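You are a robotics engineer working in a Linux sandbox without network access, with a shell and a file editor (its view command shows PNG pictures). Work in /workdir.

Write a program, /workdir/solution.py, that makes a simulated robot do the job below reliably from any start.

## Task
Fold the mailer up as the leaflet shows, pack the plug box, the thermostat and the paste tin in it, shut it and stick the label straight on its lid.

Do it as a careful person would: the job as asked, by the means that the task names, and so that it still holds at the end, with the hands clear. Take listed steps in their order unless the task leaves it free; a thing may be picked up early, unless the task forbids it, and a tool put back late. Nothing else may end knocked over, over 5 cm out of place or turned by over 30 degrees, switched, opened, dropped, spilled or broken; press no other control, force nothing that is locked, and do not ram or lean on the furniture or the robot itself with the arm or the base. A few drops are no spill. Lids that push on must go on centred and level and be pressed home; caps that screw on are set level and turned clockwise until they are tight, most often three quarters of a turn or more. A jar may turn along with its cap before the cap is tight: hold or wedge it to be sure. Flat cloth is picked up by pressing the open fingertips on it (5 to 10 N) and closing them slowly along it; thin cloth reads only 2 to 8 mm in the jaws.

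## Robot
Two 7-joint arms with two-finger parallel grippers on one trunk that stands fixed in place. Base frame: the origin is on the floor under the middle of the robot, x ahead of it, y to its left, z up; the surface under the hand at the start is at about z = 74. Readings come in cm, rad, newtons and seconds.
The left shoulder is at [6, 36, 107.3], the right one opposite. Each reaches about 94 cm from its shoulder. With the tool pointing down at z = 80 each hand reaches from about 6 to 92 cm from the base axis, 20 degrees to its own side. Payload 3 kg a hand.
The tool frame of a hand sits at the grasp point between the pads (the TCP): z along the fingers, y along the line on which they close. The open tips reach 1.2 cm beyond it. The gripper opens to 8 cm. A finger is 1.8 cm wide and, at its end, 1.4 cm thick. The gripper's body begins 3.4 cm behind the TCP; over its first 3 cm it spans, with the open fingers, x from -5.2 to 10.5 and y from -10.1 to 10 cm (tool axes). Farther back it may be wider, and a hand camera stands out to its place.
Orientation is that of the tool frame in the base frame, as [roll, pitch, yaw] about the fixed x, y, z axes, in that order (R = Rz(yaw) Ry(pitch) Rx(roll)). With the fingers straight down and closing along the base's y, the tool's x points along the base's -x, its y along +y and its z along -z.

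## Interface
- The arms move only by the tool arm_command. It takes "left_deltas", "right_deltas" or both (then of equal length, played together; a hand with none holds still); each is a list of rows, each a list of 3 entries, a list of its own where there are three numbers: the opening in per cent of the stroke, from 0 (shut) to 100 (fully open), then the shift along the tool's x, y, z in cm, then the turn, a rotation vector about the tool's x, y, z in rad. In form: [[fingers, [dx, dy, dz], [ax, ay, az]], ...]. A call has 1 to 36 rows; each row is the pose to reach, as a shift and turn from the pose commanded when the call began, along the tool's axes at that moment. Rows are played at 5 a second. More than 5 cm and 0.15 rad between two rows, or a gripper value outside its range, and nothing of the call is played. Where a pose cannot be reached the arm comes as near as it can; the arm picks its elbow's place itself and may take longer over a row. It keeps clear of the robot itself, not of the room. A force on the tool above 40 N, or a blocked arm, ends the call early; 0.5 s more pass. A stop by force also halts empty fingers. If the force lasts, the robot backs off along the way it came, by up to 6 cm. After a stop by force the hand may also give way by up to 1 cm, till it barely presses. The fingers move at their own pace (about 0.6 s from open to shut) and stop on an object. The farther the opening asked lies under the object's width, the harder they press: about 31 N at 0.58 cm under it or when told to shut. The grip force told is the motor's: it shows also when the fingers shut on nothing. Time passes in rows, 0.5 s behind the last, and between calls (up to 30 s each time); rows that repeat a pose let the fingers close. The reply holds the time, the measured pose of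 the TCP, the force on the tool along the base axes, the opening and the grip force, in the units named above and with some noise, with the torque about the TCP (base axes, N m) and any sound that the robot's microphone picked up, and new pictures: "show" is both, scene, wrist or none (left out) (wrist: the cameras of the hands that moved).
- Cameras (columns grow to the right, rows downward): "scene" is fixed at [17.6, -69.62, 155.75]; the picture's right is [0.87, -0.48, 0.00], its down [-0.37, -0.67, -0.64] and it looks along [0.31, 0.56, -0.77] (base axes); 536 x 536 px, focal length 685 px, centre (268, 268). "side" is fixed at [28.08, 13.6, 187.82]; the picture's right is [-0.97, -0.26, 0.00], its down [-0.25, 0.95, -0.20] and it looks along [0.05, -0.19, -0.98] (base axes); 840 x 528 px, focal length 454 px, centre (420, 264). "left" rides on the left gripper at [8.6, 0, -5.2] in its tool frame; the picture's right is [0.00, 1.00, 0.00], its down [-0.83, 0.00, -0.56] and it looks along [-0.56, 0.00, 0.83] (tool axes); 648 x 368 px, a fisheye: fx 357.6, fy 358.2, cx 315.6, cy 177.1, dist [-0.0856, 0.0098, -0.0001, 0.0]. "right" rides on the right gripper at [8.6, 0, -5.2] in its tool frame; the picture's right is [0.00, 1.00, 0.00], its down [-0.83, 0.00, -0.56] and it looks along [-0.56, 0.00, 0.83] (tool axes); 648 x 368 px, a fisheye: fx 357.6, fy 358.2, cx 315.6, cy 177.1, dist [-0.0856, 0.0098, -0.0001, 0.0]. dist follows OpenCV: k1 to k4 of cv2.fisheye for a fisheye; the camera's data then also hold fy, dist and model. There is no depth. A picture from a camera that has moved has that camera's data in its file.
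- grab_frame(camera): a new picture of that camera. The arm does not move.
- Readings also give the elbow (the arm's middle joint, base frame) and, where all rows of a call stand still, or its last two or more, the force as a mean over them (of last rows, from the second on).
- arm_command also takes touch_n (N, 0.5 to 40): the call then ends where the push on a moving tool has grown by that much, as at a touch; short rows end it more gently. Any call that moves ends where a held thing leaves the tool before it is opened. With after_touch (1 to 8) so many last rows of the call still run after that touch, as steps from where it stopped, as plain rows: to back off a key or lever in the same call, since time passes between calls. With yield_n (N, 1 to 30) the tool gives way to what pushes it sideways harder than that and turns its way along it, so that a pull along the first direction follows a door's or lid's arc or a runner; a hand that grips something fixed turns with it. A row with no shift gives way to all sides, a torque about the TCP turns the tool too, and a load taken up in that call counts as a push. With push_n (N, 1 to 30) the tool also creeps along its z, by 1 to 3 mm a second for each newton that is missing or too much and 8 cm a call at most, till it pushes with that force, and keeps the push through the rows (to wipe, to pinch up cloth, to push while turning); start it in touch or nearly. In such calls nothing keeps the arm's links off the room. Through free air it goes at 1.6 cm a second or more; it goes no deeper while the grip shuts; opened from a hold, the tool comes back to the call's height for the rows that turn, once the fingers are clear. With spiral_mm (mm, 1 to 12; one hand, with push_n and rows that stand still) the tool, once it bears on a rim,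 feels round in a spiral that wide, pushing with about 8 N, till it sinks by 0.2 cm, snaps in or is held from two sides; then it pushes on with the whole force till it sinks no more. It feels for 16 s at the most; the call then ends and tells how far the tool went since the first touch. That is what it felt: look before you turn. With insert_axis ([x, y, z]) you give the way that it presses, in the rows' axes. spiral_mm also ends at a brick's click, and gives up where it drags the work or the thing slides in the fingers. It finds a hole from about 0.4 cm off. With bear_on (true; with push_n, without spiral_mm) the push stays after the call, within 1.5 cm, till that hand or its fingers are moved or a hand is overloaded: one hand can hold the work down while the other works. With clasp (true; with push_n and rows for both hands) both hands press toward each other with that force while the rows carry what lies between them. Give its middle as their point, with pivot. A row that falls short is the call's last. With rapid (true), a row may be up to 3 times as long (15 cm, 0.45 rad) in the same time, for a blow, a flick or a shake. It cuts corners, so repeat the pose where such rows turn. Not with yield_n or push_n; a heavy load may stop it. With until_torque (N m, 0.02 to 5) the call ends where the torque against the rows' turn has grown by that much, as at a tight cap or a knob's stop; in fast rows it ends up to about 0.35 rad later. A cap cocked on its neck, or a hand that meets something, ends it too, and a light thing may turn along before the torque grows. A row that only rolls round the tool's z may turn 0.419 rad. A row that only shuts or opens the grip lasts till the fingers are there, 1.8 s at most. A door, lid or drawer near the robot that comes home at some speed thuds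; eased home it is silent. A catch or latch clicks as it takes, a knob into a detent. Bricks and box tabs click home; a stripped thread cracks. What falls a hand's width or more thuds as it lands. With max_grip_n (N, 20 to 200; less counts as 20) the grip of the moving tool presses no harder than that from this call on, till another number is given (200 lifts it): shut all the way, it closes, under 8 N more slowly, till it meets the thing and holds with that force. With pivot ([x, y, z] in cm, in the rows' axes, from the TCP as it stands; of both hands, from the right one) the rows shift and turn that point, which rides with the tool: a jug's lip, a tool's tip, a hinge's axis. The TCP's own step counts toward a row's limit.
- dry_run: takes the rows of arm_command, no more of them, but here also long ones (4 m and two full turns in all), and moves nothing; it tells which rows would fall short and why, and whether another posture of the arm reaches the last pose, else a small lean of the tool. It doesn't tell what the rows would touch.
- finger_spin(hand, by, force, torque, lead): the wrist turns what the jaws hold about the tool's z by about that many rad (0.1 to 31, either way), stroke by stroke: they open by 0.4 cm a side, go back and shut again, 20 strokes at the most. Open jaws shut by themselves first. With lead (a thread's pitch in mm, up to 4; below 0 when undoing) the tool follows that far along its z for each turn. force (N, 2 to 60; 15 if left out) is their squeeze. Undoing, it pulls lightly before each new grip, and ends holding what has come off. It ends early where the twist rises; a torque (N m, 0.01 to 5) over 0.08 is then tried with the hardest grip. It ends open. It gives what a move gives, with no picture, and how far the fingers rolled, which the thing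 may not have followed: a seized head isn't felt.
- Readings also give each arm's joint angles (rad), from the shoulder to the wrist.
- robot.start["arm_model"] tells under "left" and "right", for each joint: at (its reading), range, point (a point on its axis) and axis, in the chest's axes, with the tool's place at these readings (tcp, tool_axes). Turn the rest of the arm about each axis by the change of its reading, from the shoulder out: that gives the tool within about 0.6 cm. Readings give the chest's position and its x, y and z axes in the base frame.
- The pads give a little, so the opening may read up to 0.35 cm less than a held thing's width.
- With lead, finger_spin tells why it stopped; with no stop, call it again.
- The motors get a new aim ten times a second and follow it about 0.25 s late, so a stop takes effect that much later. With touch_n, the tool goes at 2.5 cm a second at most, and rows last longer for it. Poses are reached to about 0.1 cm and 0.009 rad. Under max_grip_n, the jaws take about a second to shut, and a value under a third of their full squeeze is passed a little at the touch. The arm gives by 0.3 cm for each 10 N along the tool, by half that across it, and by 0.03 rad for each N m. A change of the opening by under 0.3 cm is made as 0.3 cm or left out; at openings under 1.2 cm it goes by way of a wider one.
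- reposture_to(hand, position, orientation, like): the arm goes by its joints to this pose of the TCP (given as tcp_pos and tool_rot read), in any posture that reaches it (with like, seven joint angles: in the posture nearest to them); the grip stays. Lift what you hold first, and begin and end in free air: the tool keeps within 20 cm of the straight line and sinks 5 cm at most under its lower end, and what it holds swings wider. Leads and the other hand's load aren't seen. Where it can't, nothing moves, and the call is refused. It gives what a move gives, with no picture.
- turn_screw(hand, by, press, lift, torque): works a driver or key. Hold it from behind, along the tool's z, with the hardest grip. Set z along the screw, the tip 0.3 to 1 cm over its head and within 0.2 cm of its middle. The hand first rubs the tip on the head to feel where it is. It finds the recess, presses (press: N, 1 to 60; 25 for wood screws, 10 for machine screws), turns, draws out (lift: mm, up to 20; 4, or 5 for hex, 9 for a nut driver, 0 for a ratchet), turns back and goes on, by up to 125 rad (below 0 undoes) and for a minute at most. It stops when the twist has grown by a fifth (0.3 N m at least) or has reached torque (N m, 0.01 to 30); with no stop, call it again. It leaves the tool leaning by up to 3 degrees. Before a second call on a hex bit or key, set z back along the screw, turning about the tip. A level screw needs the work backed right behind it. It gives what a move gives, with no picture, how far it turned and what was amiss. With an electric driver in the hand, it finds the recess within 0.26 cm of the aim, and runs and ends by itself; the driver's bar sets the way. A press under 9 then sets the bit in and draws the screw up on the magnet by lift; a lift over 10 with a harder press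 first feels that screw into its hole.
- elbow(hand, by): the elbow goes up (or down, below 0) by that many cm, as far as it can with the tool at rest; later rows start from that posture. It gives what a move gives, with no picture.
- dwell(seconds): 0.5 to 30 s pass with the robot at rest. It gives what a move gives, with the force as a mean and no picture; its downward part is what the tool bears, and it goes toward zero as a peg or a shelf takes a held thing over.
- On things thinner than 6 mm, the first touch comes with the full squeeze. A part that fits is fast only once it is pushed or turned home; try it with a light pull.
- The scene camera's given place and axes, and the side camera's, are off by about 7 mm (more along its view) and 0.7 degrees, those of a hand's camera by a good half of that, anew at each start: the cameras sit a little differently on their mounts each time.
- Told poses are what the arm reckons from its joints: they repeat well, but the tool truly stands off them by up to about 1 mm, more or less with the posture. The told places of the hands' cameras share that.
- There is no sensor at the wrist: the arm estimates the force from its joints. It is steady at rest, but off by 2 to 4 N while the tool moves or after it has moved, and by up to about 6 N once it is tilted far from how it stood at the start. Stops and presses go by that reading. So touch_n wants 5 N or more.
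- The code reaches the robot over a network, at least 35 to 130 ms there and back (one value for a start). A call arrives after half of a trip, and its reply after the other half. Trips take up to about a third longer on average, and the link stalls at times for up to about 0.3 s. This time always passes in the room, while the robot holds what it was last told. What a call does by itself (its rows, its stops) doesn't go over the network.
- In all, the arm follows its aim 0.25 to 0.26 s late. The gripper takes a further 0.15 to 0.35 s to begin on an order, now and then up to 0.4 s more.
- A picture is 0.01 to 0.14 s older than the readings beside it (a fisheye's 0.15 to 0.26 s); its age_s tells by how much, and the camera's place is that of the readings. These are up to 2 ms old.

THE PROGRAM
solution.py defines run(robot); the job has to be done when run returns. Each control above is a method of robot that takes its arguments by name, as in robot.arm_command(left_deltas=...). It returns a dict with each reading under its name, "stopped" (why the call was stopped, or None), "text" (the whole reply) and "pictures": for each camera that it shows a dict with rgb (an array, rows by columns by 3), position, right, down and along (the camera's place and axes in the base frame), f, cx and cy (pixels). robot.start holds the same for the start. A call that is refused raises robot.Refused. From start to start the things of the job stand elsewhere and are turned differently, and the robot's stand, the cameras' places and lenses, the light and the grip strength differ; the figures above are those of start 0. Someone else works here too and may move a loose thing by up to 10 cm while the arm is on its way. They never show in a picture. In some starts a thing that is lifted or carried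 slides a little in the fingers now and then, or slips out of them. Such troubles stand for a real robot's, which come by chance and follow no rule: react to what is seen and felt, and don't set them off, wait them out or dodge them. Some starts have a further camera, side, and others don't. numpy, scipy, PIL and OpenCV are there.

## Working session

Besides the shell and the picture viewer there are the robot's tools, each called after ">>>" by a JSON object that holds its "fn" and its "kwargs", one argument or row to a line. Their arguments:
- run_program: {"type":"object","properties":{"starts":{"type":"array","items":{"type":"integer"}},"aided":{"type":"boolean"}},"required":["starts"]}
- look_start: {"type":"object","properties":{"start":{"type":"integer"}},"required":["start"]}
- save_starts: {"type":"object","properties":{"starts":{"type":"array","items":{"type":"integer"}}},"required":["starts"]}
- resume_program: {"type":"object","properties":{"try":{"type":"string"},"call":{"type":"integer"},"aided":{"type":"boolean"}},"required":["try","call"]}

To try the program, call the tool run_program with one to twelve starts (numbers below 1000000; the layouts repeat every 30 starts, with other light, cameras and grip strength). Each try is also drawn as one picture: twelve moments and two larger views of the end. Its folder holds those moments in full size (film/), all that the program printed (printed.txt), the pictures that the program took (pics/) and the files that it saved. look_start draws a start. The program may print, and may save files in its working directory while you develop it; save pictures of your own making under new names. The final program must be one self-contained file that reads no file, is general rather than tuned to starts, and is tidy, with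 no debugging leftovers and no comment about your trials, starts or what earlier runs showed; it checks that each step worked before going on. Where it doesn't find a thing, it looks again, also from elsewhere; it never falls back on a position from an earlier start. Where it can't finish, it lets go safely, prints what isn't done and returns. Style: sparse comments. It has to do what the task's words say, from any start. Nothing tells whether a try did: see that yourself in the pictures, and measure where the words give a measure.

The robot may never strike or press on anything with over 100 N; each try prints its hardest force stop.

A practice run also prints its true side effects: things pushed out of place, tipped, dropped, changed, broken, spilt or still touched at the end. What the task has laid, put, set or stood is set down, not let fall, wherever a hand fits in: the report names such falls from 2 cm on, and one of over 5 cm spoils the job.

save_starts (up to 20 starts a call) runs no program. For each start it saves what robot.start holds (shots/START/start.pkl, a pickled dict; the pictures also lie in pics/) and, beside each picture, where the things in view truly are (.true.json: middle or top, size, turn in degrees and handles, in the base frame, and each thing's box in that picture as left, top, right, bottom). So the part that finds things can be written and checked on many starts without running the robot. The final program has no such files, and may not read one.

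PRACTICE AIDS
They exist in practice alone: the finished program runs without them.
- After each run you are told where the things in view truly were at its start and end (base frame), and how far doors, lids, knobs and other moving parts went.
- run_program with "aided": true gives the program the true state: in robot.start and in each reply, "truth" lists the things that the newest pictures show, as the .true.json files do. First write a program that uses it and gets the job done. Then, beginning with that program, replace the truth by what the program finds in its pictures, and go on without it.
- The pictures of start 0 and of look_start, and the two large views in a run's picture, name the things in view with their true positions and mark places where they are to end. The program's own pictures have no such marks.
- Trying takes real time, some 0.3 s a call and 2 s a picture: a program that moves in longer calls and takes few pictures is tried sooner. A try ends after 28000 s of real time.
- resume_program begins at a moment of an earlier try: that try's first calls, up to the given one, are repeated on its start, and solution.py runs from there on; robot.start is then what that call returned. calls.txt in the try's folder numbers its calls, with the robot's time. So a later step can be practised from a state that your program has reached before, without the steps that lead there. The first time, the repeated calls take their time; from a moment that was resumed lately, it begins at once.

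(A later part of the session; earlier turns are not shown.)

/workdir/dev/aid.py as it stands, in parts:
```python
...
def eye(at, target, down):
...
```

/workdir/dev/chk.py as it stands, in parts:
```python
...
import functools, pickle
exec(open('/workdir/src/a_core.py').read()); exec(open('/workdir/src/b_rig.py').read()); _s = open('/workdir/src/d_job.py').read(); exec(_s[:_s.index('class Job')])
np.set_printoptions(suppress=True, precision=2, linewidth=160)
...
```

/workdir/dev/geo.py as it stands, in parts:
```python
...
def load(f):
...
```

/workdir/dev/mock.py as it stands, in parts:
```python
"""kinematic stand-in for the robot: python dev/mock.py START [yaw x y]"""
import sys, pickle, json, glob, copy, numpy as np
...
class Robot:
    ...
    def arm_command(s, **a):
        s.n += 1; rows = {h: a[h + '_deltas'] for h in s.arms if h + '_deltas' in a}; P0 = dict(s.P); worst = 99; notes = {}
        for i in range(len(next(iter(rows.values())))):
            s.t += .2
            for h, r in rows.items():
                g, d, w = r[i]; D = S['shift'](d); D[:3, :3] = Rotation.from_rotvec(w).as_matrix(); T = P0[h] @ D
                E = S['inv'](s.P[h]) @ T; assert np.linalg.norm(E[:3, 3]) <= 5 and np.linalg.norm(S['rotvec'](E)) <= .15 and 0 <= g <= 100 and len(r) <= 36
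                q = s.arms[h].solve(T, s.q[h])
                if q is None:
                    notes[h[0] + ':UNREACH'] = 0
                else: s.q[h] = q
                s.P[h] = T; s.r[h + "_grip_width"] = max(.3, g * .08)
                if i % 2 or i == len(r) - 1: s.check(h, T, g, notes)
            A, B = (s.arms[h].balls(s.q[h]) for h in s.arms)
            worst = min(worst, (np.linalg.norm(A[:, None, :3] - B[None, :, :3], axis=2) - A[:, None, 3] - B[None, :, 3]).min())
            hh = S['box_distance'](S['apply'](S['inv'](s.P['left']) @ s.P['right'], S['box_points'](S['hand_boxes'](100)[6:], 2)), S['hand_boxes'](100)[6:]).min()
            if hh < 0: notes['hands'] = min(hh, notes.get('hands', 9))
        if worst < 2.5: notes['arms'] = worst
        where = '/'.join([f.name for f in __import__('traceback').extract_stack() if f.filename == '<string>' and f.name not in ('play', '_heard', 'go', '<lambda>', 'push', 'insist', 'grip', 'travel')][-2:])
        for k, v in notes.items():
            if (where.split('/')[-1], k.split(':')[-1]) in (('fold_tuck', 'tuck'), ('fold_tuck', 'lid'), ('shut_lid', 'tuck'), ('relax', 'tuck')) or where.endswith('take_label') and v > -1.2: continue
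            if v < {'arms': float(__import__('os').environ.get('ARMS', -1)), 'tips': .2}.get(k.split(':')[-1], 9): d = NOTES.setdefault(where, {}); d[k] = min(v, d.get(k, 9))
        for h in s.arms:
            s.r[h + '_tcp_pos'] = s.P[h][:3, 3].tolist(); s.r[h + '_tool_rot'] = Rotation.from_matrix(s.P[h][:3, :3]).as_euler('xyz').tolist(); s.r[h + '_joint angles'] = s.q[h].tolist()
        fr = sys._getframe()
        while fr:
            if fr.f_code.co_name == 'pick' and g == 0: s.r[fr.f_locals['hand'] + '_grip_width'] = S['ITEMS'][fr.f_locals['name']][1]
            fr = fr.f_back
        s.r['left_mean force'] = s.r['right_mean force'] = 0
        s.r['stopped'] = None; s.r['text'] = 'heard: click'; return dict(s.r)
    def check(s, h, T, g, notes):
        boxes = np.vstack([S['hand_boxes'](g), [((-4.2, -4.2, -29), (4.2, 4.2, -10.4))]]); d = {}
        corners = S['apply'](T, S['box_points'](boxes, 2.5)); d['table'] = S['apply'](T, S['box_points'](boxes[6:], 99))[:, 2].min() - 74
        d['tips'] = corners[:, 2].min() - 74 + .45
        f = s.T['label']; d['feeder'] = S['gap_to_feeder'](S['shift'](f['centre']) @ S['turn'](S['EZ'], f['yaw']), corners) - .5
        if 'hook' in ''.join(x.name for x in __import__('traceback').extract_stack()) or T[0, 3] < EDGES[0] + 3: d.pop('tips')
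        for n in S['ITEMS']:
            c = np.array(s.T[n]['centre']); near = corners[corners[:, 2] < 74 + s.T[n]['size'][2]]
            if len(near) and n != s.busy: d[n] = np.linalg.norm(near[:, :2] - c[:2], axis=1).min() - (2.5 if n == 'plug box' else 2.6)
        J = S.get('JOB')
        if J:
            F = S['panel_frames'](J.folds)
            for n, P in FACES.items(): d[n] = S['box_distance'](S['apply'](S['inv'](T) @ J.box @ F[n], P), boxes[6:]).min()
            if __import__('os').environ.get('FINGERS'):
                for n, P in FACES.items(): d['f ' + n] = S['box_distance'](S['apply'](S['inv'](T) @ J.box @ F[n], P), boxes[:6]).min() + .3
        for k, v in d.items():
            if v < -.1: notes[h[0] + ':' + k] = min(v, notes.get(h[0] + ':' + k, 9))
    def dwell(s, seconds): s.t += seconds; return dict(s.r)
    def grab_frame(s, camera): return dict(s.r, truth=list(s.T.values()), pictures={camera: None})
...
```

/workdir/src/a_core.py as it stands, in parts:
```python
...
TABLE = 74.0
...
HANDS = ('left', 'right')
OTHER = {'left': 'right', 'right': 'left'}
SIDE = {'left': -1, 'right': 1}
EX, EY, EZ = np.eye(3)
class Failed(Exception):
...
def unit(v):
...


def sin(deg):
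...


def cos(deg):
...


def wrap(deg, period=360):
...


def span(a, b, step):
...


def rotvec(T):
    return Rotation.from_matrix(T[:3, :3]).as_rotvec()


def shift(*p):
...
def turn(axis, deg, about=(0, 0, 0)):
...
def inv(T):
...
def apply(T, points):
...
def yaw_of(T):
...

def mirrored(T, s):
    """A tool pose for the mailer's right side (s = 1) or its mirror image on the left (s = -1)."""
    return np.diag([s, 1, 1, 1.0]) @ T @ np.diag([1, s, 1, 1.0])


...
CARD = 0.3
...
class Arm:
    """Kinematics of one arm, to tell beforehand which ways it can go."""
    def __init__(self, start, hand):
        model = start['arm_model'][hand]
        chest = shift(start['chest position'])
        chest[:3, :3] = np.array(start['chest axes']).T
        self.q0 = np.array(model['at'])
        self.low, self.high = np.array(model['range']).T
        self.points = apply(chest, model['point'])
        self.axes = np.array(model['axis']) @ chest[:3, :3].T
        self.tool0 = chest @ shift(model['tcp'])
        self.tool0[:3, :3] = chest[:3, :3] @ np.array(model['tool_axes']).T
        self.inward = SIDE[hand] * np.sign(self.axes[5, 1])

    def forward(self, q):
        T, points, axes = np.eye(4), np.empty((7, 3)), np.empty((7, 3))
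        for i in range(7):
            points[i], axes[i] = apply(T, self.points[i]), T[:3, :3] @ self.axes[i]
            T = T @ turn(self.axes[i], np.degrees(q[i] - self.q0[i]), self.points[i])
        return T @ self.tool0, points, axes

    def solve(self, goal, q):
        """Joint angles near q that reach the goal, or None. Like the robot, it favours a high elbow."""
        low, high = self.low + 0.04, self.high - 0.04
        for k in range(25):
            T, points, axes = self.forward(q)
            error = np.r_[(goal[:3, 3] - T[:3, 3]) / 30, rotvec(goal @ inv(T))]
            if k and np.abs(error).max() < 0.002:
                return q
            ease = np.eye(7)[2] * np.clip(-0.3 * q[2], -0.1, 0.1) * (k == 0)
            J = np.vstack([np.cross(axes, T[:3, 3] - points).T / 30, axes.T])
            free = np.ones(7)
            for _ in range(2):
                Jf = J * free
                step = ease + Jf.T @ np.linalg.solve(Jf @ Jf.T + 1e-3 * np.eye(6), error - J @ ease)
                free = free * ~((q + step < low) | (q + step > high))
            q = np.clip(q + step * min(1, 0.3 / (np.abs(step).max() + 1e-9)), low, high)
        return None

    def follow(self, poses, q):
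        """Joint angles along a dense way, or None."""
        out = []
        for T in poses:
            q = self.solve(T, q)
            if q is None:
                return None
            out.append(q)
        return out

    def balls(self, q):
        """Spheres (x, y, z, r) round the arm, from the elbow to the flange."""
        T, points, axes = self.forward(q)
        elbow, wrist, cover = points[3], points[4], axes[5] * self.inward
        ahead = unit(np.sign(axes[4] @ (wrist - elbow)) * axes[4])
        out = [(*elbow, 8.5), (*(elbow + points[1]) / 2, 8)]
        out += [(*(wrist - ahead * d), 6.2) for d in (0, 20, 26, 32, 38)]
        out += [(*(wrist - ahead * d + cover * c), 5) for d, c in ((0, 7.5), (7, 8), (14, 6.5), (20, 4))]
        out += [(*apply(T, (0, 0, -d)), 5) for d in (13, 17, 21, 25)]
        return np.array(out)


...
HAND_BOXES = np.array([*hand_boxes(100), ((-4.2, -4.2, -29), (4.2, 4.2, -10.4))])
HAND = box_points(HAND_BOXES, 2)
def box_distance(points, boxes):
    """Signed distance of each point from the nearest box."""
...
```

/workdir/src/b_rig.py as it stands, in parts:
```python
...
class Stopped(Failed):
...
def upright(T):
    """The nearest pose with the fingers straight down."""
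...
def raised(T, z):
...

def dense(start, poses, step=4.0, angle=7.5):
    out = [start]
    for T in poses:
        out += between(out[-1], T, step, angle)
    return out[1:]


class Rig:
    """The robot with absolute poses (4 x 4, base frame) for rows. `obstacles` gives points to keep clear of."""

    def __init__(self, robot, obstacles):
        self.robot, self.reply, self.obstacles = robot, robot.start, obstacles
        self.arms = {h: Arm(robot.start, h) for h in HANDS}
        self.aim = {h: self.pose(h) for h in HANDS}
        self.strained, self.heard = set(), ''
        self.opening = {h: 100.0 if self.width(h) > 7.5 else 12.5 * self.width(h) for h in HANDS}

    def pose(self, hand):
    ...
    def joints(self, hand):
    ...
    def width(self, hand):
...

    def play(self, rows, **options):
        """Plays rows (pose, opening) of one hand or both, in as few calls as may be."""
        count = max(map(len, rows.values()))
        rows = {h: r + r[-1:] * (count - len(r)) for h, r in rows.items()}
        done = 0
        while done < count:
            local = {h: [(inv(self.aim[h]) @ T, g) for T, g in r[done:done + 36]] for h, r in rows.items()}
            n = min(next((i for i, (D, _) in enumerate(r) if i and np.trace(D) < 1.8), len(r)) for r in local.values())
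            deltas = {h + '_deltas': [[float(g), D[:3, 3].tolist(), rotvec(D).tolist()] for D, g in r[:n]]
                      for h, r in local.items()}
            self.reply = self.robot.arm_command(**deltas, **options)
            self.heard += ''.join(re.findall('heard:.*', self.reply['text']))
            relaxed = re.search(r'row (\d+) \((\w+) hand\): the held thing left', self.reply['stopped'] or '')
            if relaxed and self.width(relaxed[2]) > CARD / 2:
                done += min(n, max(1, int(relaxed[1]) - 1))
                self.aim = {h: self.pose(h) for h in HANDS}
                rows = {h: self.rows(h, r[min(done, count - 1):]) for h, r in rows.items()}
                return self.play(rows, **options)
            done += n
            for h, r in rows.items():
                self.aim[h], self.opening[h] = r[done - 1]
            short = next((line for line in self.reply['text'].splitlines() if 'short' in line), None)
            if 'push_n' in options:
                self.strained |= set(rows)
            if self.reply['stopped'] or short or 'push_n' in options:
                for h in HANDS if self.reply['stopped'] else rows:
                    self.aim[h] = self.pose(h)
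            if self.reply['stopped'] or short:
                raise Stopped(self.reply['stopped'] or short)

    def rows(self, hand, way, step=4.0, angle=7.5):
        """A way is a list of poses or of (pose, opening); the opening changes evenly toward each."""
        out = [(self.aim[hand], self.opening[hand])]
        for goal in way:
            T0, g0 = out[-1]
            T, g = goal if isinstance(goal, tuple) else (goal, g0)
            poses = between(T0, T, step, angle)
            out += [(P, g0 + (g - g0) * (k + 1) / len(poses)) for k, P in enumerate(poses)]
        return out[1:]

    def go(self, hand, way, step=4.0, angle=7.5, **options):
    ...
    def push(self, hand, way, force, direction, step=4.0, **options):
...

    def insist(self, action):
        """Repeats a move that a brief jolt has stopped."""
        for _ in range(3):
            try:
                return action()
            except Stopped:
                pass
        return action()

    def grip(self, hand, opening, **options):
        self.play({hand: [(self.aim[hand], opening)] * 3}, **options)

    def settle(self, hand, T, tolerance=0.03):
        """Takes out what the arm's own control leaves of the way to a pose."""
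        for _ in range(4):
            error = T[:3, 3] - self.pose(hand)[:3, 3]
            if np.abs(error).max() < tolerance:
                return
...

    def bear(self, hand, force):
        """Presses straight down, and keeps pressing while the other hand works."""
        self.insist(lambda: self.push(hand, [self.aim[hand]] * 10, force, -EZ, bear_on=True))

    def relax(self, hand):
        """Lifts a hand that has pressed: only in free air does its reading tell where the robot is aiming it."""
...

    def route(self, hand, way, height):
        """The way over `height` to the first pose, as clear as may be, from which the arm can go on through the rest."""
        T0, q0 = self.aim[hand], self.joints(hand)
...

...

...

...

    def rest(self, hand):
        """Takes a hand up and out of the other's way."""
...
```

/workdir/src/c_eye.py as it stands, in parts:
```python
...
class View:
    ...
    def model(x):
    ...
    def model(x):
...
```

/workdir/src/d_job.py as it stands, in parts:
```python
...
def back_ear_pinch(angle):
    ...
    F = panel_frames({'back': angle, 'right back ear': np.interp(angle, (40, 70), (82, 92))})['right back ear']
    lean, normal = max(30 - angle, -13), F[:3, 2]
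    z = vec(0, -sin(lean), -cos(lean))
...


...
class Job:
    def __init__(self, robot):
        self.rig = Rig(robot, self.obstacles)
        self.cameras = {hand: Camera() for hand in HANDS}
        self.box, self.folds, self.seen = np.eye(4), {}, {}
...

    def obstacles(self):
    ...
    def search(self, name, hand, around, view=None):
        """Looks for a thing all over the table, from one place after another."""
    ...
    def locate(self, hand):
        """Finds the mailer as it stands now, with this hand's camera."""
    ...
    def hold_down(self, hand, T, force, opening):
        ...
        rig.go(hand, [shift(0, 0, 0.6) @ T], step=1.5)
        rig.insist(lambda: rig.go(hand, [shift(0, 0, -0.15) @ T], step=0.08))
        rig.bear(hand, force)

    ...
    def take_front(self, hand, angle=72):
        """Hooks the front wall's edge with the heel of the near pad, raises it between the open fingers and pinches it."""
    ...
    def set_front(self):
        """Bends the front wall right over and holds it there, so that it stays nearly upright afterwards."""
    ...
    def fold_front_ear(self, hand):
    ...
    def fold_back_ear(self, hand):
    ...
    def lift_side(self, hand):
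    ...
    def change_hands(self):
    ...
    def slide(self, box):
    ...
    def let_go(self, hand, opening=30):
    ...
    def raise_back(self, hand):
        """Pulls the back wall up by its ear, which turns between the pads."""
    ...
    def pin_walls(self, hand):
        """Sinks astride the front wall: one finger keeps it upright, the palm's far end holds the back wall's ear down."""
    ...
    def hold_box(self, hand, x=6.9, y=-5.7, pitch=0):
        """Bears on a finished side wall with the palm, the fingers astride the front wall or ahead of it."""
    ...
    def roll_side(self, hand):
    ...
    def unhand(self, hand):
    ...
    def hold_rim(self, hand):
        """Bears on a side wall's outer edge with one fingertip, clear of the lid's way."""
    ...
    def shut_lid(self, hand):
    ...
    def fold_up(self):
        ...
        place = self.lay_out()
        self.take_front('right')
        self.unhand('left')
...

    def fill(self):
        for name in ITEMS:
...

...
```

```bash
cd /workdir; cp -r src bak/src_097
python - <<'E'
import re
p='src/a_core.py'; s=open(p).read()
a=s.index('    def solve(self, goal, q):'); b=s.index('    def follow(self')
s=s[:a]+'''    def jacobian(self, q):
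        T, points, axes = self.forward(q)
        return T, np.vstack([np.cross(axes, T[:3, 3] - points).T / 30, axes.T])

    def solve(self, goal, q):
        """The joint angles that reach the goal with the least change from q, or None."""
        low, high = self.low + 0.05, self.high - 0.05
        for _ in range(20):
            T, J = self.jacobian(q)
            error = np.r_[(goal[:3, 3] - T[:3, 3]) / 30, rotvec(goal @ inv(T))]
            if np.abs(error).max() < 0.002:
                return q
            free = np.ones(7)
            for _ in range(2):
                step = (J * free).T @ np.linalg.solve(J * free @ J.T + 1e-3 * np.eye(6), error)
                free = free * ~((q + step < low) | (q + step > high))
            q = np.clip(q + step * min(1, 0.3 / (np.abs(step).max() + 1e-9)), low, high)
        return None

    def swivel(self, q):
        """How far the elbow is swung outward from its highest place."""
        shoulder, _, _, elbow, wrist, _, _ = self.forward(q)[1]
        line = unit(wrist - shoulder)
        left = unit(np.cross(EZ, line))
        return np.degrees(np.arctan2(-self.side * left @ (elbow - shoulder), np.cross(line, left) @ (elbow - shoulder)))

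    def swing(self, q, angle):
        """The postures by way of which the elbow gets as near to that swivel as it can, with the tool at rest."""
        out, goal = [q], self.forward(q)[0]
        while abs(angle - self.swivel(q)) > 4 and len(out) < 20:
            null = np.linalg.svd(self.jacobian(q)[1])[2][-1]
            rate = (self.swivel(q + 0.01 * null) - self.swivel(q)) / 0.01 + 1e-9
            q = self.solve(goal, q + null * np.clip((angle - self.swivel(q)) / rate, -0.25, 0.25))
            if q is None or abs(angle - self.swivel(q)) > abs(angle - self.swivel(out[-1])) - 0.2:
                break
            out.append(q)
        return out

'''+s[b:]
s=s.replace("        self.inward = SIDE[hand] * np.sign(self.axes[5, 1])\n","        self.side = SIDE[hand]\n").replace("axes[5] * self.inward","axes[5] * self.side * np.sign(self.axes[5, 1])")
open(p,'w').write(s)

p='src/b_rig.py'; s=open(p).read()
a=s.index('    def play(self'); b=s.index('    def rows(self')
s=s[:a]+'''    def play(self, rows, retries=3, **options):
        """Plays rows (pose, opening) of one hand or both, in as few calls as may be, and goes on after a mere jolt."""
        count = max(map(len, rows.values()))
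        rows = {h: r + r[-1:] * (count - len(r)) for h, r in rows.items()}
        self.bearing = {h: force for h, force in self.bearing.items() if h not in rows}
        if 'push_n' in options:
            self.strained |= set(rows)
        done = 0
        while done < count:
            local = {h: [(inv(self.aim[h]) @ T, g) for T, g in r[done:done + 36]] for h, r in rows.items()}
            n = min(next((i for i, (D, _) in enumerate(r) if i and np.trace(D) < 1.8), len(r)) for r in local.values())
            deltas = {h + '_deltas': [[float(g), D[:3, 3].tolist(), rotvec(D).tolist()] for D, g in r[:n]]
                      for h, r in local.items()}
            self.reply = self.robot.arm_command(**deltas, **options)
            self.heard += ''.join(re.findall('heard:.*', self.reply['text']))
            stop = self.reply['stopped'] or ''.join(re.findall('.*short.*', self.reply['text']))
            row = re.search(r'row (\\d+) \\((\\w+) hand\\)', stop)
            done += min(n, int(row[1])) if row else n
            for h, r in rows.items():
                self.aim[h], self.opening[h] = r[max(0, done - 1)]
            for h in HANDS if self.reply['stopped'] else rows if stop or 'push_n' in options else ():
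                self.aim[h] = self.pose(h)
            if retries and row and ('its limit' in stop or 'held thing left' in stop and self.width(row[2]) > CARD / 2):
                for h, force in self.bearing.items():
                    self.bear(h, force)
                return self.play({h: self.rows(h, r[max(0, done - 1):], 0.6) for h, r in rows.items()}, retries - 1, **options)
            if stop:
                raise Stopped(stop)
        if options.get('bear_on'):
            self.bearing.update(dict.fromkeys(rows, options['push_n']))

'''+s[b:]
a=s.index('    def insist(self'); b=s.index('    def grip(self')
s=s[:a]+s[b:]
a=s.index('    def settle(self'); b=s.index('    def bear(self')
s=s[:a]+s[b:]
s=s.replace("self.insist(lambda: self.push(hand, [self.aim[hand]] * 10, force, -EZ, bear_on=True))","self.push(hand, [self.aim[hand]] * 10, force, -EZ, bear_on=True)")
s=s.replace("self.strained, self.heard = set(), ''","self.strained, self.bearing, self.heard = set(), {}, ''")
a=s.index('    def route(self'); b=s.index('    def rest(self')
s=s[:a]+'''    def leads(self, hand, goal, height):
        """Ways over `height` to the goal, with the room that each leaves round the hand."""
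        T0 = self.aim[hand]
        points = np.vstack([self.obstacles(), apply(self.aim[OTHER[hand]], HAND[::3])])

        def room(poses):
            return min(box_distance(apply(inv(T), points), HAND_BOXES).min() for T in poses)

        enough = min(2, room([T0, goal]) - 0.3)
        for long, top, cut in product((False, True), (height, height + 7, height + 14), (0, 0.25)):
            A, B = upright(raised(T0, top)), upright(raised(goal, top))
            swing = wrap(yaw_of(B) - yaw_of(A))
            swing -= 360 * np.sign(swing) * long
            over = [shift(t * (B[:3, 3] - A[:3, 3])) @ turn(EZ, t * swing, A[:3, 3]) @ A for t in span(cut, 1 - cut, 0.25)]
            ends = [raised(T, min(top, T[2, 3] + 8, TABLE + 18 if cut else top)) for T in (T0, goal)]
            lead = ends[:1] + over + ends[1:] + [goal]
            yield lead, min(0, room(dense(T0, lead, 3, 15)) - enough)

    def route(self, hand, way, height):
        """Stages (poses, postures to swing through) that lead to the way's first pose so that the arm can go on along it."""
        arm, other = self.arms[hand], self.arms[OTHER[hand]].balls(self.joints(OTHER[hand]))
        best = -np.inf, None
        for lead, lack in self.leads(hand, way[0], height):
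            for swivel in SWIVELS:
                if lack <= best[0]:
                    break
                T, postures, stages = self.aim[hand], [self.joints(hand)], []
                for poses, swivel in ((lead[:2], swivel), (lead[2:-2], swivel), (lead[-2:] + list(way[1:]), None)):
                    passed = arm.follow(dense(T, poses, 8, 15), postures[-1])
                    if passed is None:
                        break
                    swung = [] if swivel is None else arm.swing(passed[-1], swivel)[1:]
                    T, postures = poses[-1], postures + passed + swung
                    stages.append((lead[-2:] if swivel is None else poses, swung))
                else:
                    gap = min(ball_gap(arm.balls(q), other) for q in postures[2::2])
                    best = max(best, (lack + min(0, gap - 4) / 2, stages), key=lambda choice: choice[0])
                    if best[0] == 0:
                        return stages
                if not stages:
                    break
        return best[1]

    def travel(self, hand, way, height, opening=None):
        """Goes to the first pose of a way, in a posture that suits the rest of it."""
        self.relax(hand)
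        stages = self.route(hand, way, height)
        if stages is None:
            raise Failed(f'the {hand} arm cannot reach there')
        for k, (poses, swung) in enumerate(stages):
            self.go(hand, [T if opening is None or not k else (T, opening) for T in poses], step=4.8)
            for q in swung[::-4][::-1]:
                self.reposture(hand, q)

    def reposture(self, hand, q):
        T = self.aim[hand]
        try:
            self.reply = self.robot.reposture_to(hand=hand, position=T[:3, 3].tolist(), like=q.tolist(),
                                                 orientation=Rotation.from_matrix(T[:3, :3]).as_euler('xyz').tolist())
        except self.robot.Refused:
            pass

'''+s[b:]
s=s.replace('''class Rig:
''','''def ball_gap(A, B):
    return (np.linalg.norm(A[:, None, :3] - B[:, :3], axis=2) - A[:, 3:] - B[:, 3]).min()


SWIVELS = (15, 30, 0, 45, -15)


class Rig:
''')
open(p,'w').write(s)
p='src/d_job.py'; s=open(p).read()
s=s.replace("rig.insist(lambda: rig.go(hand, [shift(0, 0, -0.15) @ T], step=0.08))","rig.go(hand, [shift(0, 0, -0.15) @ T], step=0.08)")
open(p,'w').write(s)
p='dev/mock.py'; s=open(p).read()
s=s.replace("    def dwell(s,","""    def reposture_to(s, hand, position, orientation, like):
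        s.n += 1; s.t += 1.5; a = s.arms[hand]; q = a.solve(s.P[hand], np.array(like)); dev = np.linalg.norm((a.forward((q + s.q[hand]) / 2)[0] - s.P[hand])[:3, 3])
        if dev > 2: NOTES.setdefault('swing', {})['dev'] = max(dev, NOTES.get('swing', {}).get('dev', 0))
        s.q[hand] = q; s.r[hand + '_joint angles'] = q.tolist(); return dict(s.r)
    def dwell(s,""")
s=s.replace("        for k, v in d.items():\n            if v < -.1:","""        B = s.arms[h].balls(s.q[h])[2:-4]; d['Wtable'] = (B[:, 2] - B[:, 3]).min() - 74
        if J: P = J.obstacles(); d['Wobst'] = (np.linalg.norm(P[:, None] - B[:, :3], axis=2) - B[:, 3]).min()
        for k, v in d.items():
            if v < -.1:""")
s=s.replace("get('ARMS', -1)","get('ARMS', 2.5)")
open(p,'w').write(s)
E
time W=900 ./all q1 1 4 2 10
```

```text
1 =50,10 t979 644 c | swing: dev 2.1 | shut/fold_wing: arms 2.1
4 =45,7 t980 639 c | swing: dev 2.4 | shut/fold_wing: arms 2.3 | shut/shut_lid: arms 1.0 | shut_lid/relax: arms 1.3 | shut/rest: arms 1.3
FAILED the right arm cannot reach there ['fold_up', 'raise_back', 'travel']
2  pl(47,65) pa(57,65) th(64,65) >55,15,41 >53,18,-2 >52,20,-46 >51,23,-90 303 c
10 =50,17 t903 588 c | swing: dev 2.2 | shut/fold_wing: arms 0.9 | shut/shut_lid: arms 0.7 | shut_lid/relax: arms 1.2 | shut/rest: arms 1.2
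real	0m57.346s
user	1m32.556s
sys	0m0.275s
```

```bash
cd /workdir; python - <<'E'
p='src/a_core.py'; s=open(p).read()
s=s.replace("while abs(angle - self.swivel(q)) > 4 and len(out) < 20:","while abs(angle - self.swivel(q)) > (3 if out[1:] else 9) and len(out) < 20:")
open(p,'w').write(s)
p='src/b_rig.py'; s=open(p).read()
s=s.replace("""        for k, (poses, swung) in enumerate(stages):
            self.go(hand, [T if opening is None or not k else (T, opening) for T in poses], step=4.8)
            for q in swung[::-4][::-1]:
                self.reposture(hand, q)
""","""        due = []
        for k, (poses, swung) in enumerate(stages):
            due += [T if opening is None or not k else (T, opening) for T in poses]
            if swung or k == len(stages) - 1:
                self.go(hand, due, step=4.8)
                due = []
            for q in swung[::-4][::-1]:
                self.reposture(hand, q)
""")
open(p,'w').write(s)
p='src/d_job.py'; s=open(p).read()
a=s.index("        self.take_front('right')"); b=s.index("    def fill(self)")
s=s[:a]+'''        self.take_front('left')
        self.unhand('right')
        self.slide(place)
        self.locate('right')
        self.set_front()
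        for hand in ('right', 'left'):
            if self.holder == hand:
                self.change_hands()
            self.locate(hand)
            self.fold_front_ear(hand)
            self.locate(hand)
            self.fold_back_ear(hand)
            self.locate(hand)
            self.lift_side(hand)
        self.locate('left')
        self.raise_back('left')
        self.pin_walls('right')
        self.let_go('left')
        self.locate('left')
        self.roll_side('left')
        self.unhand('left')
        self.unhand('right')
        self.locate('left')
        self.hold_box('left')
        self.locate('right')
        self.roll_side('right')
        self.unhand('right')
        self.unhand('left')

'''+s[b:]
open(p,'w').write(s)
E
sed -i "s/get('ARMS', 2.5)/get('ARMS', 0.7)/; s/if dev > 2:/if dev > 3:/" dev/mock.py
time W=500 ./all q1
```

```text
FAILED the left arm cannot reach there ['fold_up', 'take_front', 'travel']
0  pl(37,55) pa(62,55) th(54,55) >46,3,-9 >46,8,-49 >46,12,-90 130 c
FAILED the left arm cannot reach there ['fold_up', 'change_hands', 'rest', 'travel']
1  pl(43,55) pa(65,55) th(58,55) >51,10,-90 181 c | set_front/bend_front: l:UNREACH 0.0 | fold_up/set_front: l:UNREACH 0.0
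FAILED the left arm cannot reach there ['fold_up', 'change_hands', 'rest', 'travel']
2  pl(47,65) pa(57,65) th(64,65) >55,15,41 >53,18,-2 >52,20,-46 >51,23,-90 212 c | fold_up/take_front: l:UNREACH 0.0
FAILED the left arm cannot reach there ['fold_up', 'take_front', 'travel']
3  pl(54,60) pa(42,60) th(64,60) >50,10,-24 >48,14,-57 >46,17,-90 118 c
4 =45,7 t945 535 c
FAILED the left arm cannot reach there ['fold_up', 'change_hands', 'rest', 'travel']
5  pl(66,60) pa(76,60) >64,14,-63 >61,21,-90 163 c | set_front/bend_front: l:UNREACH 0.0 | fold_up/set_front: l:UNREACH 0.0 | fold_front_ear/bend_front: l:UNREACH 0.0 | fold_back_ear/scoop_up: l:UNREACH 0.0 | lift_side/scoop_up: l:UNREACH 0.0 | change_hands/bend_front: l:UNREACH 0.0
6 =52,7 t966 558 c | fold_up/roll_side: arms 0.6 | roll_side/latch_side: arms 0.6
FAILED the left arm cannot reach there ['fold_up', 'take_front', 'travel']
7  pl(62,50) pa(76,50) th(70,46) >51,14,-90 103 c
FAILED the left arm cannot reach there ['fold_up', 'change_hands', 'rest', 'travel']
8  pl(43,55) pa(62,55) th(53,55) >51,7,-90 195 c | fold_up/take_front: arms -0.4 | set_front/bend_front: l:UNREACH 0.0 | fold_up/set_front: l:UNREACH 0.0
FAILED the left arm cannot reach there ['fold_up', 'change_hands', 'rest', 'travel']
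9  pl(51,65) pa(61,65) >56,13,-90 159 c | fold_up/take_front: arms 0.2 | set_front/bend_front: l:UNREACH 0.0 | fold_up/set_front: l:UNREACH 0.0
FAILED the left arm cannot reach there ['fold_up', 'take_front', 'travel']
10  pl(47,70) >51,17,-90 66 c
11 =52,8 t1019 576 c
FAILED the right arm cannot reach there ['shut', 'shut_lid', 'travel']
12  pl(51,60) pa(61,60) th(68,60) >59,13,-117 >56,18,-90 444 c | fold_up/take_front: arms 0.3 | shut/fold_wing: arms -0.6
FAILED the left arm cannot reach there ['fold_up', 'change_hands', 'rest', 'travel']
13  pa(52,65) th(63,65) >56,13,-90 166 c | fold_up/take_front: arms 0.6 | unhand/relax: arms 0.6 | set_front/bend_front: l:UNREACH 0.0 | fold_up/set_front: l:UNREACH 0.0 | fold_front_ear/bend_front: l:UNREACH 0.0 | fold_back_ear/scoop_up: l:UNREACH 0.0 | lift_side/scoop_up: l:UNREACH 0.0 | change_hands/bend_front: l:UNREACH 0.0
FAILED the left arm cannot reach there ['fold_up', 'take_front', 'travel']
14  pl(45,65) pa(67,65) th(55,65) >51,22,-90 90 c
15 =50,7 t964 558 c | swing: dev 14.6
16 =52,16 t942 528 c | fold_up/take_front: l:UNREACH 0.0 | fold_up/roll_side: arms -4.1 | roll_side/latch_side: arms -4.6 | fold_up/unhand: arms -1.0 | shut/fold_wing: arms 0.4
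FAILED the left arm cannot reach there ['fold_up', 'take_front', 'travel']
17  pl(61,65) th(71,65) >52,27,114 >51,27,153 >51,27,192 >51,27,231 >51,27,270 130 c
18 =50,7 t1013 574 c | swing: dev 21.1
19 =45,7 t959 556 c
FAILED the left arm cannot reach there ['fold_up', 'change_hands', 'rest', 'travel']
20  pl(56,55) pa(66,55) th(42,55) >51,9,-90 187 c | set_front/bend_front: l:UNREACH 0.0 | fold_up/set_front: l:UNREACH 0.0
FAILED the left arm cannot reach there ['fold_up', 'take_front', 'travel']
21  pl(53,50) pa(63,50) th(70,50) >46,9,-90 90 c | lay_out/drag: arms -0.3
FAILED the left arm cannot reach there ['fold_up', 'change_hands', 'rest', 'travel']
22  pl(47,55) pa(70,55) th(57,55) >56,9,-90 191 c | fold_up/take_front: arms 0.4 | set_front/bend_front: l:UNREACH 0.0 | set_front/hold_down: arms -0.7 | hold_down/bear: arms -0.7 | fold_up/set_front: l:UNREACH 0.0 arms -0.7
FAILED the left arm cannot reach there ['fold_up', 'change_hands', 'rest', 'travel']
23  pl(47,60) pa(57,60) th(64,60) >61,8,-119 >56,14,-90 180 c | set_front/bend_front: l:UNREACH 0.0 | fold_up/set_front: l:UNREACH 0.0
24 =45,7 t960 552 c
25 =52,7 t1003 565 c | fold_up/roll_side: arms 0.6 | roll_side/latch_side: arms 0.6
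FAILED the right arm cannot reach there ['shut', 'shut_lid', 'travel']
26  pl(50,65) th(42,61) >55,14,-47 >51,20,-90 454 c | fold_up/take_front: l:UNREACH 0.0 | fold_up/roll_side: arms -5.2 | roll_side/latch_side: arms -5.9 | fold_up/unhand: arms -1.1
FAILED the left arm cannot reach there ['fold_up', 'change_hands', 'rest', 'travel']
27  pl(53,55) th(43,55) >53,1,-114 >51,8,-90 194 c | swing: dev 14.9 | set_front/bend_front: l:UNREACH 0.0 | fold_up/set_front: l:UNREACH 0.0
FAILED the left arm cannot reach there ['fold_up', 'take_front', 'travel']
28  pl(48,70) >52,18,30 >52,18,-10 >51,18,-50 >51,18,-90 119 c | swing: dev 21.3 | survey/look: r:UNREACH 0.0
FAILED the left arm cannot reach there ['fold_up', 'take_front', 'travel']
29  pl(49,70) pa(65,70) th(59,68) >56,23,-90 80 c
real	3m46.392s
user	7m20.359s
sys	0m1.564s
```

```bash
cd /workdir; python - <<'E'
p='src/a_core.py'; s=open(p).read()
s=s.replace("if q is None or abs(angle - self.swivel(q)) > abs(angle - self.swivel(out[-1])) - 0.2:","if q is None or np.abs(q - out[-1]).max() > 0.3 or abs(angle - self.swivel(q)) > abs(angle - self.swivel(out[-1])) - 0.2:")
open(p,'w').write(s)
p='src/d_job.py'; s=open(p).read()
a=s.index("        self.take_front('left')"); b=s.index("    def fill(self)")
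t=s[a:b].replace("'left'","'L'").replace("'right'","'left'").replace("'L'","'right'").replace("for hand in ('left', 'right')","for hand in HANDS")
s=s[:a]+t+s[b:]
s=s.replace("lean, normal = max(30 - angle, -13), F[:3, 2]","lean, normal = np.interp(angle, (0, 45), (5, -13)), F[:3, 2]")
s=s.replace("""        self.locate('left')
        self.hold_rim('left')
        self.locate('right')
        self.shut_lid('right')
        self.rig.rest('right')
        self.unhand('left')
""","""        self.locate('right')
        self.hold_rim('right')
        self.locate('left')
        self.shut_lid('left')
        self.rig.rest('left')
        self.unhand('right')
""")
open(p,'w').write(s)
E
time W=500 ./all q1
```

```text
FAILED the right arm cannot reach there ['stick', 'take_label', 'travel']
0  pl(37,55) pa(62,55) th(54,55) >46,3,-9 >46,8,-49 >46,12,-90 542 c
1 =50,10 t945 530 c
2 =50,23 t962 528 c | fold_up/roll_side: l:UNREACH 0.0 arms 0.3 | roll_side/latch_side: l:UNREACH 0.0
3 =45,17 t975 545 c | fold_up/roll_side: arms -6.2 | roll_side/latch_side: arms -7.0 | fold_up/unhand: arms -1.3
4 =45,7 t946 536 c
5 =55,21 t918 500 c
6 =52,7 t960 553 c
7 =50,14 t931 521 c | fold_up/roll_side: arms -5.1 | roll_side/latch_side: arms -5.8 | fold_up/unhand: arms -1.2
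8 =50,7 t968 556 c
9 =52,13 t915 514 c | shut/fold_wing: arms -6.8 | shut/rest: arms -4.6
10 =50,17 t879 481 c | fold_up/roll_side: arms -6.9 | roll_side/latch_side: arms -7.5 | fold_up/unhand: arms -2.6
11 =52,8 t1010 574 c
12 =52,18 t941 521 c | fold_up/roll_side: arms -6.7 | roll_side/latch_side: arms -7.4 | fold_up/unhand: arms -2.5 | shut/fold_wing: arms -0.6
13 =52,13 t918 512 c
14 =50,22 t942 530 c | fold_up/raise_back: arms -0.7 | fold_up/pin_walls: arms -3.7 | pin_walls/bear: arms -3.7 | fold_up/let_go: arms -4.0 | look/relax: arms -3.7 | locate/look: arms -2.4 | fold_up/roll_side: arms -2.0 | roll_side/latch_side: arms -2.0 | fold_up/unhand: arms -1.9 | unhand/rest: arms -2.2
15 =50,7 t950 539 c
16 =52,16 t945 527 c | shut/fold_wing: arms 0.4
17 =50,27 t979 543 c | set_front/hold_down: arms -1.1 | hold_down/bear: arms -1.1 | fold_up/set_front: arms -1.1 | fold_up/roll_side: arms -0.8 | shut/fold_wing: arms 0.6
18 =50,7 t1005 558 c
19 =45,7 t953 546 c | swing: dev 8.6 | pick/touch: l:UNREACH 0.0 | pack/pick: l:UNREACH 0.0
20 =50,9 t975 556 c
21 =45,9 t941 539 c | lay_out/drag: arms -0.3
22 =52,9 t965 565 c | shut/fold_wing: arms -6.7 | shut/rest: arms -3.4
23 =52,14 t949 532 c
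24 =45,7 t957 546 c
25 =52,7 t1008 566 c
26 =50,20 t912 502 c
FAILED the right arm cannot reach there ['stick', 'take_label', 'travel']
27  pl(53,55) th(43,55) >53,1,-114 >51,8,-90 507 c | swing: dev 14.9 | shut/fold_tuck: arms -1.5
28 =50,18 t962 531 c | swing: dev 21.3 | survey/look: r:UNREACH 0.0 | fold_up/raise_back: arms -0.2 | fold_up/pin_walls: arms -2.1 | pin_walls/bear: arms -2.1 | fold_up/let_go: arms -2.5 | look/relax: arms -2.2 | locate/look: arms -1.3 | fold_up/roll_side: arms -6.6 | roll_side/latch_side: arms -7.3 | fold_up/unhand: arms -2.2 | unhand/rest: arms -1.1 | shut/fold_wing: arms 0.5
29 =52,23 t894 485 c
real	6m38.833s
user	13m7.846s
sys	0m1.928s
```

```bash
cd /workdir; python - <<'E'
p='dev/mock.py'; s=open(p).read()
s=s.replace("        for k, v in notes.items():\n            if (where","""        if __import__('os').environ.get('TRACE') and __import__('re').search(__import__('os').environ['TRACE'], where): print('mock', where, list(rows), '%.1f' % worst, *['%s %.0f' % (s.q[h].round(1), s.arms[h].swivel(s.q[h])) for h in s.arms])
        for k, v in notes.items():
            if (where""")
open(p,'w').write(s)
E
TRACE='change_hands|pin_walls|hold_box|roll_side|raise_back' python dev/mock.py 7 | cut -c6-170 | awk '{k=$1 $2; if (k!=l && p) print p; p=$0; l=k} END {print p}'; TRACE='hold_box|fold_wing' python dev/mock.py 9 | cut -c6-170 | tail -n 32 | awk '{k=$1 $2; if (k!=l && p) print p; p=$0; l=k} END {print p}'
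```

```text
change_hands/bend_front ['right'] 25.0 [ 1.7 -0.9 -2.   2.5 -0.3  0.5 -0.2] 45 [-1.9 -0.5  2.8  2.2  0.7  0.2 -1.3] -10
fold_up/change_hands ['right'] 27.4 [ 1.7 -0.9 -2.   2.5 -0.3  0.5 -0.2] 45 [-1.7 -0.4  2.7  2.3  0.6  0.3 -1.2] -10
change_hands/rest ['right'] 71.9 [ 1.7 -0.9 -2.   2.5 -0.3  0.5 -0.2] 45 [-2.8  0.6  2.7  2.6 -0.3  1.2  0.1] 19
fold_up/change_hands ['left'] 56.0 [ 2.5 -0.4 -2.4  2.7 -1.3  0.1 -0.3] 16 [-2.8  0.6  2.7  2.6 -0.3  1.2  0.1] 19
fold_up/raise_back ['right'] 9.2 [ 2.3 -0.5 -2.2  2.7 -0.9  0.3 -0.7] 23 [ 0.4  0.6  0.4  2.  -0.8  0.5  1.4] 12
fold_up/pin_walls ['left'] 6.7 [ 2.5 -0.5 -2.3  2.6 -0.9  0.5 -0.4] 21 [ 0.4  0.6  0.4  2.  -0.8  0.5  1.4] 12
pin_walls/bear ['left'] 6.8 [ 2.5 -0.5 -2.3  2.6 -0.9  0.5 -0.4] 21 [ 0.4  0.6  0.4  2.  -0.8  0.5  1.4] 12
fold_up/roll_side ['right'] 7.1 [ 2.5 -0.5 -2.3  2.6 -0.9  0.5 -0.4] 21 [ 0.5  0.6  0.2  2.  -0.3  0.5  1. ] 8
roll_side/latch_side ['right'] 7.2 [ 2.5 -0.5 -2.3  2.6 -0.9  0.5 -0.4] 21 [ 0.5  0.5  0.3  2.  -0.2  0.6  0.9] 8
fold_up/hold_box ['right'] 26.7 [ 0.3 -0.6 -0.4  2.6 -0.3  1.1  0.1] 17 [ 0.1  0.8  0.7  2.  -0.8  0.7 -0.2] 28
hold_box/bear ['right'] 29.3 [ 0.3 -0.6 -0.4  2.6 -0.3  1.1  0.1] 17 [ 0.1  0.8  0.7  2.  -0.8  0.7 -0.2] 28
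fold_up/roll_side ['left'] -5.1 [ 1.3  0.6 -0.8  2.5  1.   0.5 -0.4] -25 [ 0.1  0.8  0.7  2.  -0.8  0.7 -0.2] 28
roll_side/latch_side ['left'] -5.3 [ 1.4  0.5 -1.   2.5  0.8  0.5 -0.3] -23 [ 0.1  0.8  0.7  2.  -0.8  0.7 -0.2] 28
shut/hold_box ['left'] 42.4 [ 1.1  0.2 -0.6  2.8  0.6  0.3 -1.7] -8 [ 0.2 -0.6 -0.4  2.6 -0.2  1.1  0. ] 15
hold_box/bear ['left'] 42.4 [ 1.1  0.2 -0.6  2.8  0.6  0.3 -1.7] -8 [ 0.2 -0.6 -0.4  2.6 -0.2  1.1  0. ] 15
shut/hold_box ['right'] 26.3 [ 0.2 -0.6 -0.4  2.6 -0.2  1.1  0. ] 15 [-1.9 -0.5  2.8  2.2  0.5  0.5 -1. ] -9
hold_box/bear ['right'] 27.1 [ 0.2 -0.6 -0.4  2.6 -0.2  1.1  0. ] 15 [-1.9 -0.5  2.8  2.2  0.5  0.5 -1. ] -9
7 =50,14 t931 521 c | fold_up/roll_side: arms -5.1 | roll_side/latch_side: arms -5.8 | fold_up/unhand: arms -1.2
fold_up/hold_box ['right'] 25.2 [ 0.2 -0.6 -0.4  2.6 -0.2  1.1  0. ] 15 [-2.  -0.6  2.8  2.1  0.4  0.5 -1. ] -11
hold_box/bear ['right'] 26.1 [ 0.2 -0.6 -0.4  2.6 -0.2  1.1  0. ] 15 [-2.  -0.6  2.8  2.1  0.4  0.5 -1. ] -11
shut/hold_box ['left'] 40.4 [-1.9 -0.3  2.4  2.7  0.8  0.4 -1.8] -13 [-2.8  0.6  2.7  2.6 -0.3  1.2  0.1] 19
hold_box/bear ['left'] 40.4 [-1.9 -0.3  2.4  2.7  0.8  0.4 -1.8] -13 [-2.8  0.6  2.7  2.6 -0.3  1.2  0.1] 19
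shut/fold_wing ['right'] -6.5 [-1.9 -0.3  2.4  2.7  0.8  0.4 -1.8] -13 [-1.3 -0.7  2.   2.   0.5  0.7  0.6] -35
shut/hold_box ['right'] 26.9 [-2.8  0.7  2.7  2.6 -0.3  1.2  0.1] 21 [-1.9 -0.5  2.8  2.2  0.4  0.5 -1.1] -9
hold_box/bear ['right'] 27.7 [-2.8  0.7  2.7  2.6 -0.3  1.2  0.1] 21 [-1.9 -0.5  2.8  2.2  0.4  0.5 -1.1] -9
shut/fold_wing ['left'] 5.9 [-0.6 -0.   0.9  2.6 -0.4  0.3  0.9] -1 [-1.9 -0.5  2.8  2.2  0.4  0.5 -1.1] -9
9 =52,13 t915 514 c | shut/fold_wing: arms -6.8 | shut/rest: arms -4.6
```

```bash
cd /workdir; python - <<'E'
p='src/a_core.py'; s=open(p).read()
a=s.index('    def swing(self'); b=s.index('    def follow(self')
s=s[:a]+'''    def swing(self, q, twist):
        """The postures by way of which the third joint gets as near to `twist` as it can, with the tool at rest."""
        out, goal = [q], self.forward(q)[0]
        while twist is not None and abs(twist - q[2]) > 0.1 and len(out) < 20:
            null = np.linalg.svd(self.jacobian(q)[1])[2][-1]
            q = self.solve(goal, q + null * np.clip((twist - q[2]) / (null[2] + 1e-9), -0.25, 0.25))
            if q is None or np.abs(q - out[-1]).max() > 0.3 or abs(twist - q[2]) > abs(twist - out[-1][2]) - 0.01:
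                break
            out.append(q)
        return out[1:]

    def courses(self, q, T, parts):
        """Ways through parts (poses, twists), where the elbow may swing after each: all postures, and the swings."""
        if not parts:
            yield [], []
            return
        poses, twists = parts[0]
        passed = self.follow(dense(T, poses, 8, 15), q)
        for twist in twists if passed else ():
            swung = self.swing(passed[-1], twist)
            if swung or twist is None:
                for postures, swings in self.courses((passed + swung)[-1], poses[-1], parts[1:]):
                    yield passed + swung + postures, [swung] + swings

'''+s[b:]
a=open('src/b_rig.py').read(); i=a.index('def dense('); j=a.index('def ball_gap')
s=s.replace('def mirrored(', a[i:j]+'def mirrored(')
open(p,'w').write(s)
p='src/b_rig.py'; s=a[:i]+a[j:]
s=s.replace("SWIVELS = (15, 30, 0, 45, -15)\n\n\n","")
s=s.replace('''    return (np.linalg.norm(A[:, None, :3] - B[:, :3], axis=2) - A[:, 3:] - B[:, 3]).min()
''','''    """The room between two arms, but for that between their last links, which no posture changes."""
    gaps = np.linalg.norm(A[:, None, :3] - B[:, :3], axis=2) - A[:, 3:] - B[:, 3]
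    return min(gaps[:-4].min(), gaps[:, :-4].min())
''')
a=s.index('    def route(self'); b=s.index('    def travel(self')
s=s[:a]+'''    def route(self, hand, way, height):
        """Stages (poses, postures to swing through) that lead to the way's first pose so that the arm can go on along it.

        Low down the elbow is wanted well out, which leaves room for the other arm."""
        arm, other = self.arms[hand], self.arms[OTHER[hand]].balls(self.joints(OTHER[hand]))
        best, choice, tried = -np.inf, None, 0
        for lead, lack in self.leads(hand, way[0], height):
            if lack < best + 0.1:
                continue
            parts = [(lead[:2], (None, 0.3)), (lead[2:-2], (None, 0.7, 1.1, 0.2, -0.5, -1.1)), (lead[-2:] + way[1:], (None,))]
            for postures, swings in arm.courses(self.joints(hand), self.aim[hand], parts):
                gap = min(ball_gap(arm.balls(q), other) for q in postures[1::2])
                score = lack + min(0, gap - 4) / 2 + min(0, 1.3 - abs(postures[-1][2]))
                score += min(0, arm.swivel(postures[-1]) - 12) / 15 * (way[-1][2, 3] < TABLE + 15)
                if score > best:
                    best, choice = score, list(zip((lead[:2], lead[2:-2], lead[-2:]), swings))
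                tried += 1
                if best > lack - 0.01 * tried:
                    break
            if best > -0.01 * tried:
                break
        return choice

'''+s[b:]
open(p,'w').write(s)
E
time W=500 ./all q1 0 2 3 7 9 10 12 14 17 19 22 28
```

```text
FAILED the right arm cannot reach there ['stick', 'take_label', 'travel']
0  pl(37,55) pa(62,55) th(54,55) >46,3,-9 >46,8,-49 >46,12,-90 398 c
2 =50,23 t860 413 c
3 =45,17 t865 431 c
7 =50,14 t833 411 c
9 =52,13 t803 381 c
10 =50,17 t776 361 c
12 =52,18 t830 403 c
14 =50,22 t827 408 c | shut/fold_wing: arms -3.1 | shut/rest: arms 0.6
17 =50,27 t869 411 c | fold_up/roll_side: arms 0.7 | roll_side/latch_side: arms 0.4 | fold_up/unhand: arms 0.6
19 =45,7 t824 415 c
22 =52,9 t810 387 c
28 =50,18 t856 411 c
real	4m12.982s
user	7m24.202s
sys	0m1.313s
```

```bash
cd /workdir; python - <<'E'
p='src/a_core.py'; s=open(p).read()
a=s.index('    def forward(self'); b=s.index('    def solve(self')
s=s[:a]+'''    def forward(self, q):
        """The tool's pose, and a point on each joint's axis and its direction."""
        angles = (q - self.q0)[:, None, None]
        frames = np.eye(4) + np.sin(angles) * self.twists + (1 - np.cos(angles)) * (self.twists @ self.twists)
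        for i in range(1, 7):
            frames[i] = frames[i - 1] @ frames[i]
        points, axes = (frames[:, :3, :3] @ self.lines).T
        return frames[6] @ self.tool0, points.T + frames[:, :3, 3], axes.T

    def jacobian(self, q):
        T, points, axes = self.forward(q)
        return T, np.vstack([np.cross(axes, T[:3, 3] - points).T / 30, axes.T])

'''+s[b:]
s=s.replace("""        self.points = apply(chest, model['point'])
        self.axes = np.array(model['axis']) @ chest[:3, :3].T
""","""        points, axes = apply(chest, model['point']), np.array([chest[:3, :3] @ unit(a) for a in model['axis']])
        self.lines = np.stack([points, axes], -1)
        self.twists = np.array([(turn(a, 90, p) - turn(a, -90, p)) / 2 for p, a in zip(points, axes)])
""")
s=s.replace("np.sign(self.axes[5, 1])","np.sign(self.lines[5, 1, 1])")
s=s.replace("    return Rotation.from_matrix(T[:3, :3]).as_rotvec()","    return cv2.Rodrigues(T[:3, :3].copy())[0].ravel()")
s=s.replace("        out += [(*apply(T, (0, 0, -d)), 5) for d in (13, 17, 21, 25)]","        out += [(*(T[:3, 3] - d * T[:3, 2]), 5) for d in (13, 17, 21, 25)]")
open(p,'w').write(s)
E
./mk q1; python -m cProfile -s tottime dev/mock.py 14 | head -n 22 | cut -c1-150; python - <<'E'
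import json,glob
for n in range(30):
    for f in glob.glob(f'/workdir/shots/{n}/pics/*.true.json'):
        t=[t for t in json.load(open(f))['things'] if t['name']=='label']
        if t: print(n, t[0]['centre'][:2], t[0]['yaw'], end=' | '); break
E
```

```text
mock 14 =50,22 t827 408 c | shut/fold_wing: arms -3.1 | shut/rest: arms 0.6
         20216272 function calls (20190080 primitive calls) in 33.416 seconds

   Ordered by: internal time

   ncalls  tottime  percall  cumtime  percall filename:lineno(function)
   334451    7.710    0.000    7.710    0.000 {method 'reduce' of 'numpy.ufunc' objects}
    43735    3.004    0.000   10.583    0.000 <string>:285(box_distance)
    58761    1.703    0.000    1.860    0.000 <string>:181(forward)
   150809    1.234    0.000    1.234    0.000 {Rodrigues}
   166033    1.024    0.000    1.526    0.000 function_base.py:26(linspace)
    15306    0.994    0.000    7.035    0.000 <string>:194(solve)
    16302    0.854    0.000    1.592    0.000 <string>:250(balls)
     9163    0.835    0.000    5.815    0.001 <string>:273(box_points)
   165720    0.810    0.000    1.189    0.000 _stride_tricks_impl.py:340(_broadcast_to)
   188099    0.808    0.000    3.242    0.000 _linalg.py:2623(norm)
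    42556    0.623    0.000    2.077    0.000 numeric.py:1556(cross)
   313439    0.574    0.000    0.787    0.000 _twodim_base_impl.py:176(eye)
    84417    0.557    0.000    0.579    0.000 <string>:72(apply)
    98726    0.519    0.000    0.782    0.000 <string>:65(inv)
   255336    0.507    0.000    0.796    0.000 numeric.py:1420(normalize_axis_tuple)
    77382    0.495    0.000    1.555    0.000 <string>:58(turn)
0 [39.9, -37.1] -61.0 | 1 [48.5, -37.0] -78.0 | 2 [47.5, -23.5] -109.0 | 3 [47.3, -29.1] -81.0 | 4 [61.1, -30.7] -75.0 | 5 [63.1, -24.0] -103.0 | 6 [61.7, -37.2] -96.0 | 7 [47.0, -32.3] -105.0 | 8 [64.3, -35.7] -112.0 | 9 [68.0, -23.1] -74.0 | 10 [68.0, -19.0] -87.0 | 11 [70.1, -28.5] -91.0 | 12 [59.8, -26.8] -106.0 | 13 [70.8, -22.8] -56.0 | 14 [47.5, -24.0] -126.0 | 15 [64.7, -35.7] -121.0 | 16 [66.2, -21.6] -102.0 | 17 [53.8, -18.9] -99.0 | 18 [69.3, -35.1] -52.0 | 19 [54.5, -37.5] -71.0 | 20 [51.1, -37.4] -73.0 | 21 [62.8, -27.5] -120.0 | 22 [74.0, -23.6] -106.0 | 23 [63.2, -25.1] -115.0 | 24 [64.3, -30.3] -113.0 | 25 [62.0, -34.9] -110.0 | 26 [58.2, -24.4] -92.0 | 27 [43.2, -37.1] -97.0 | 28 [66.5, -18.1] -73.0 | 29 [69.4, -13.7] -125.0 | 
```

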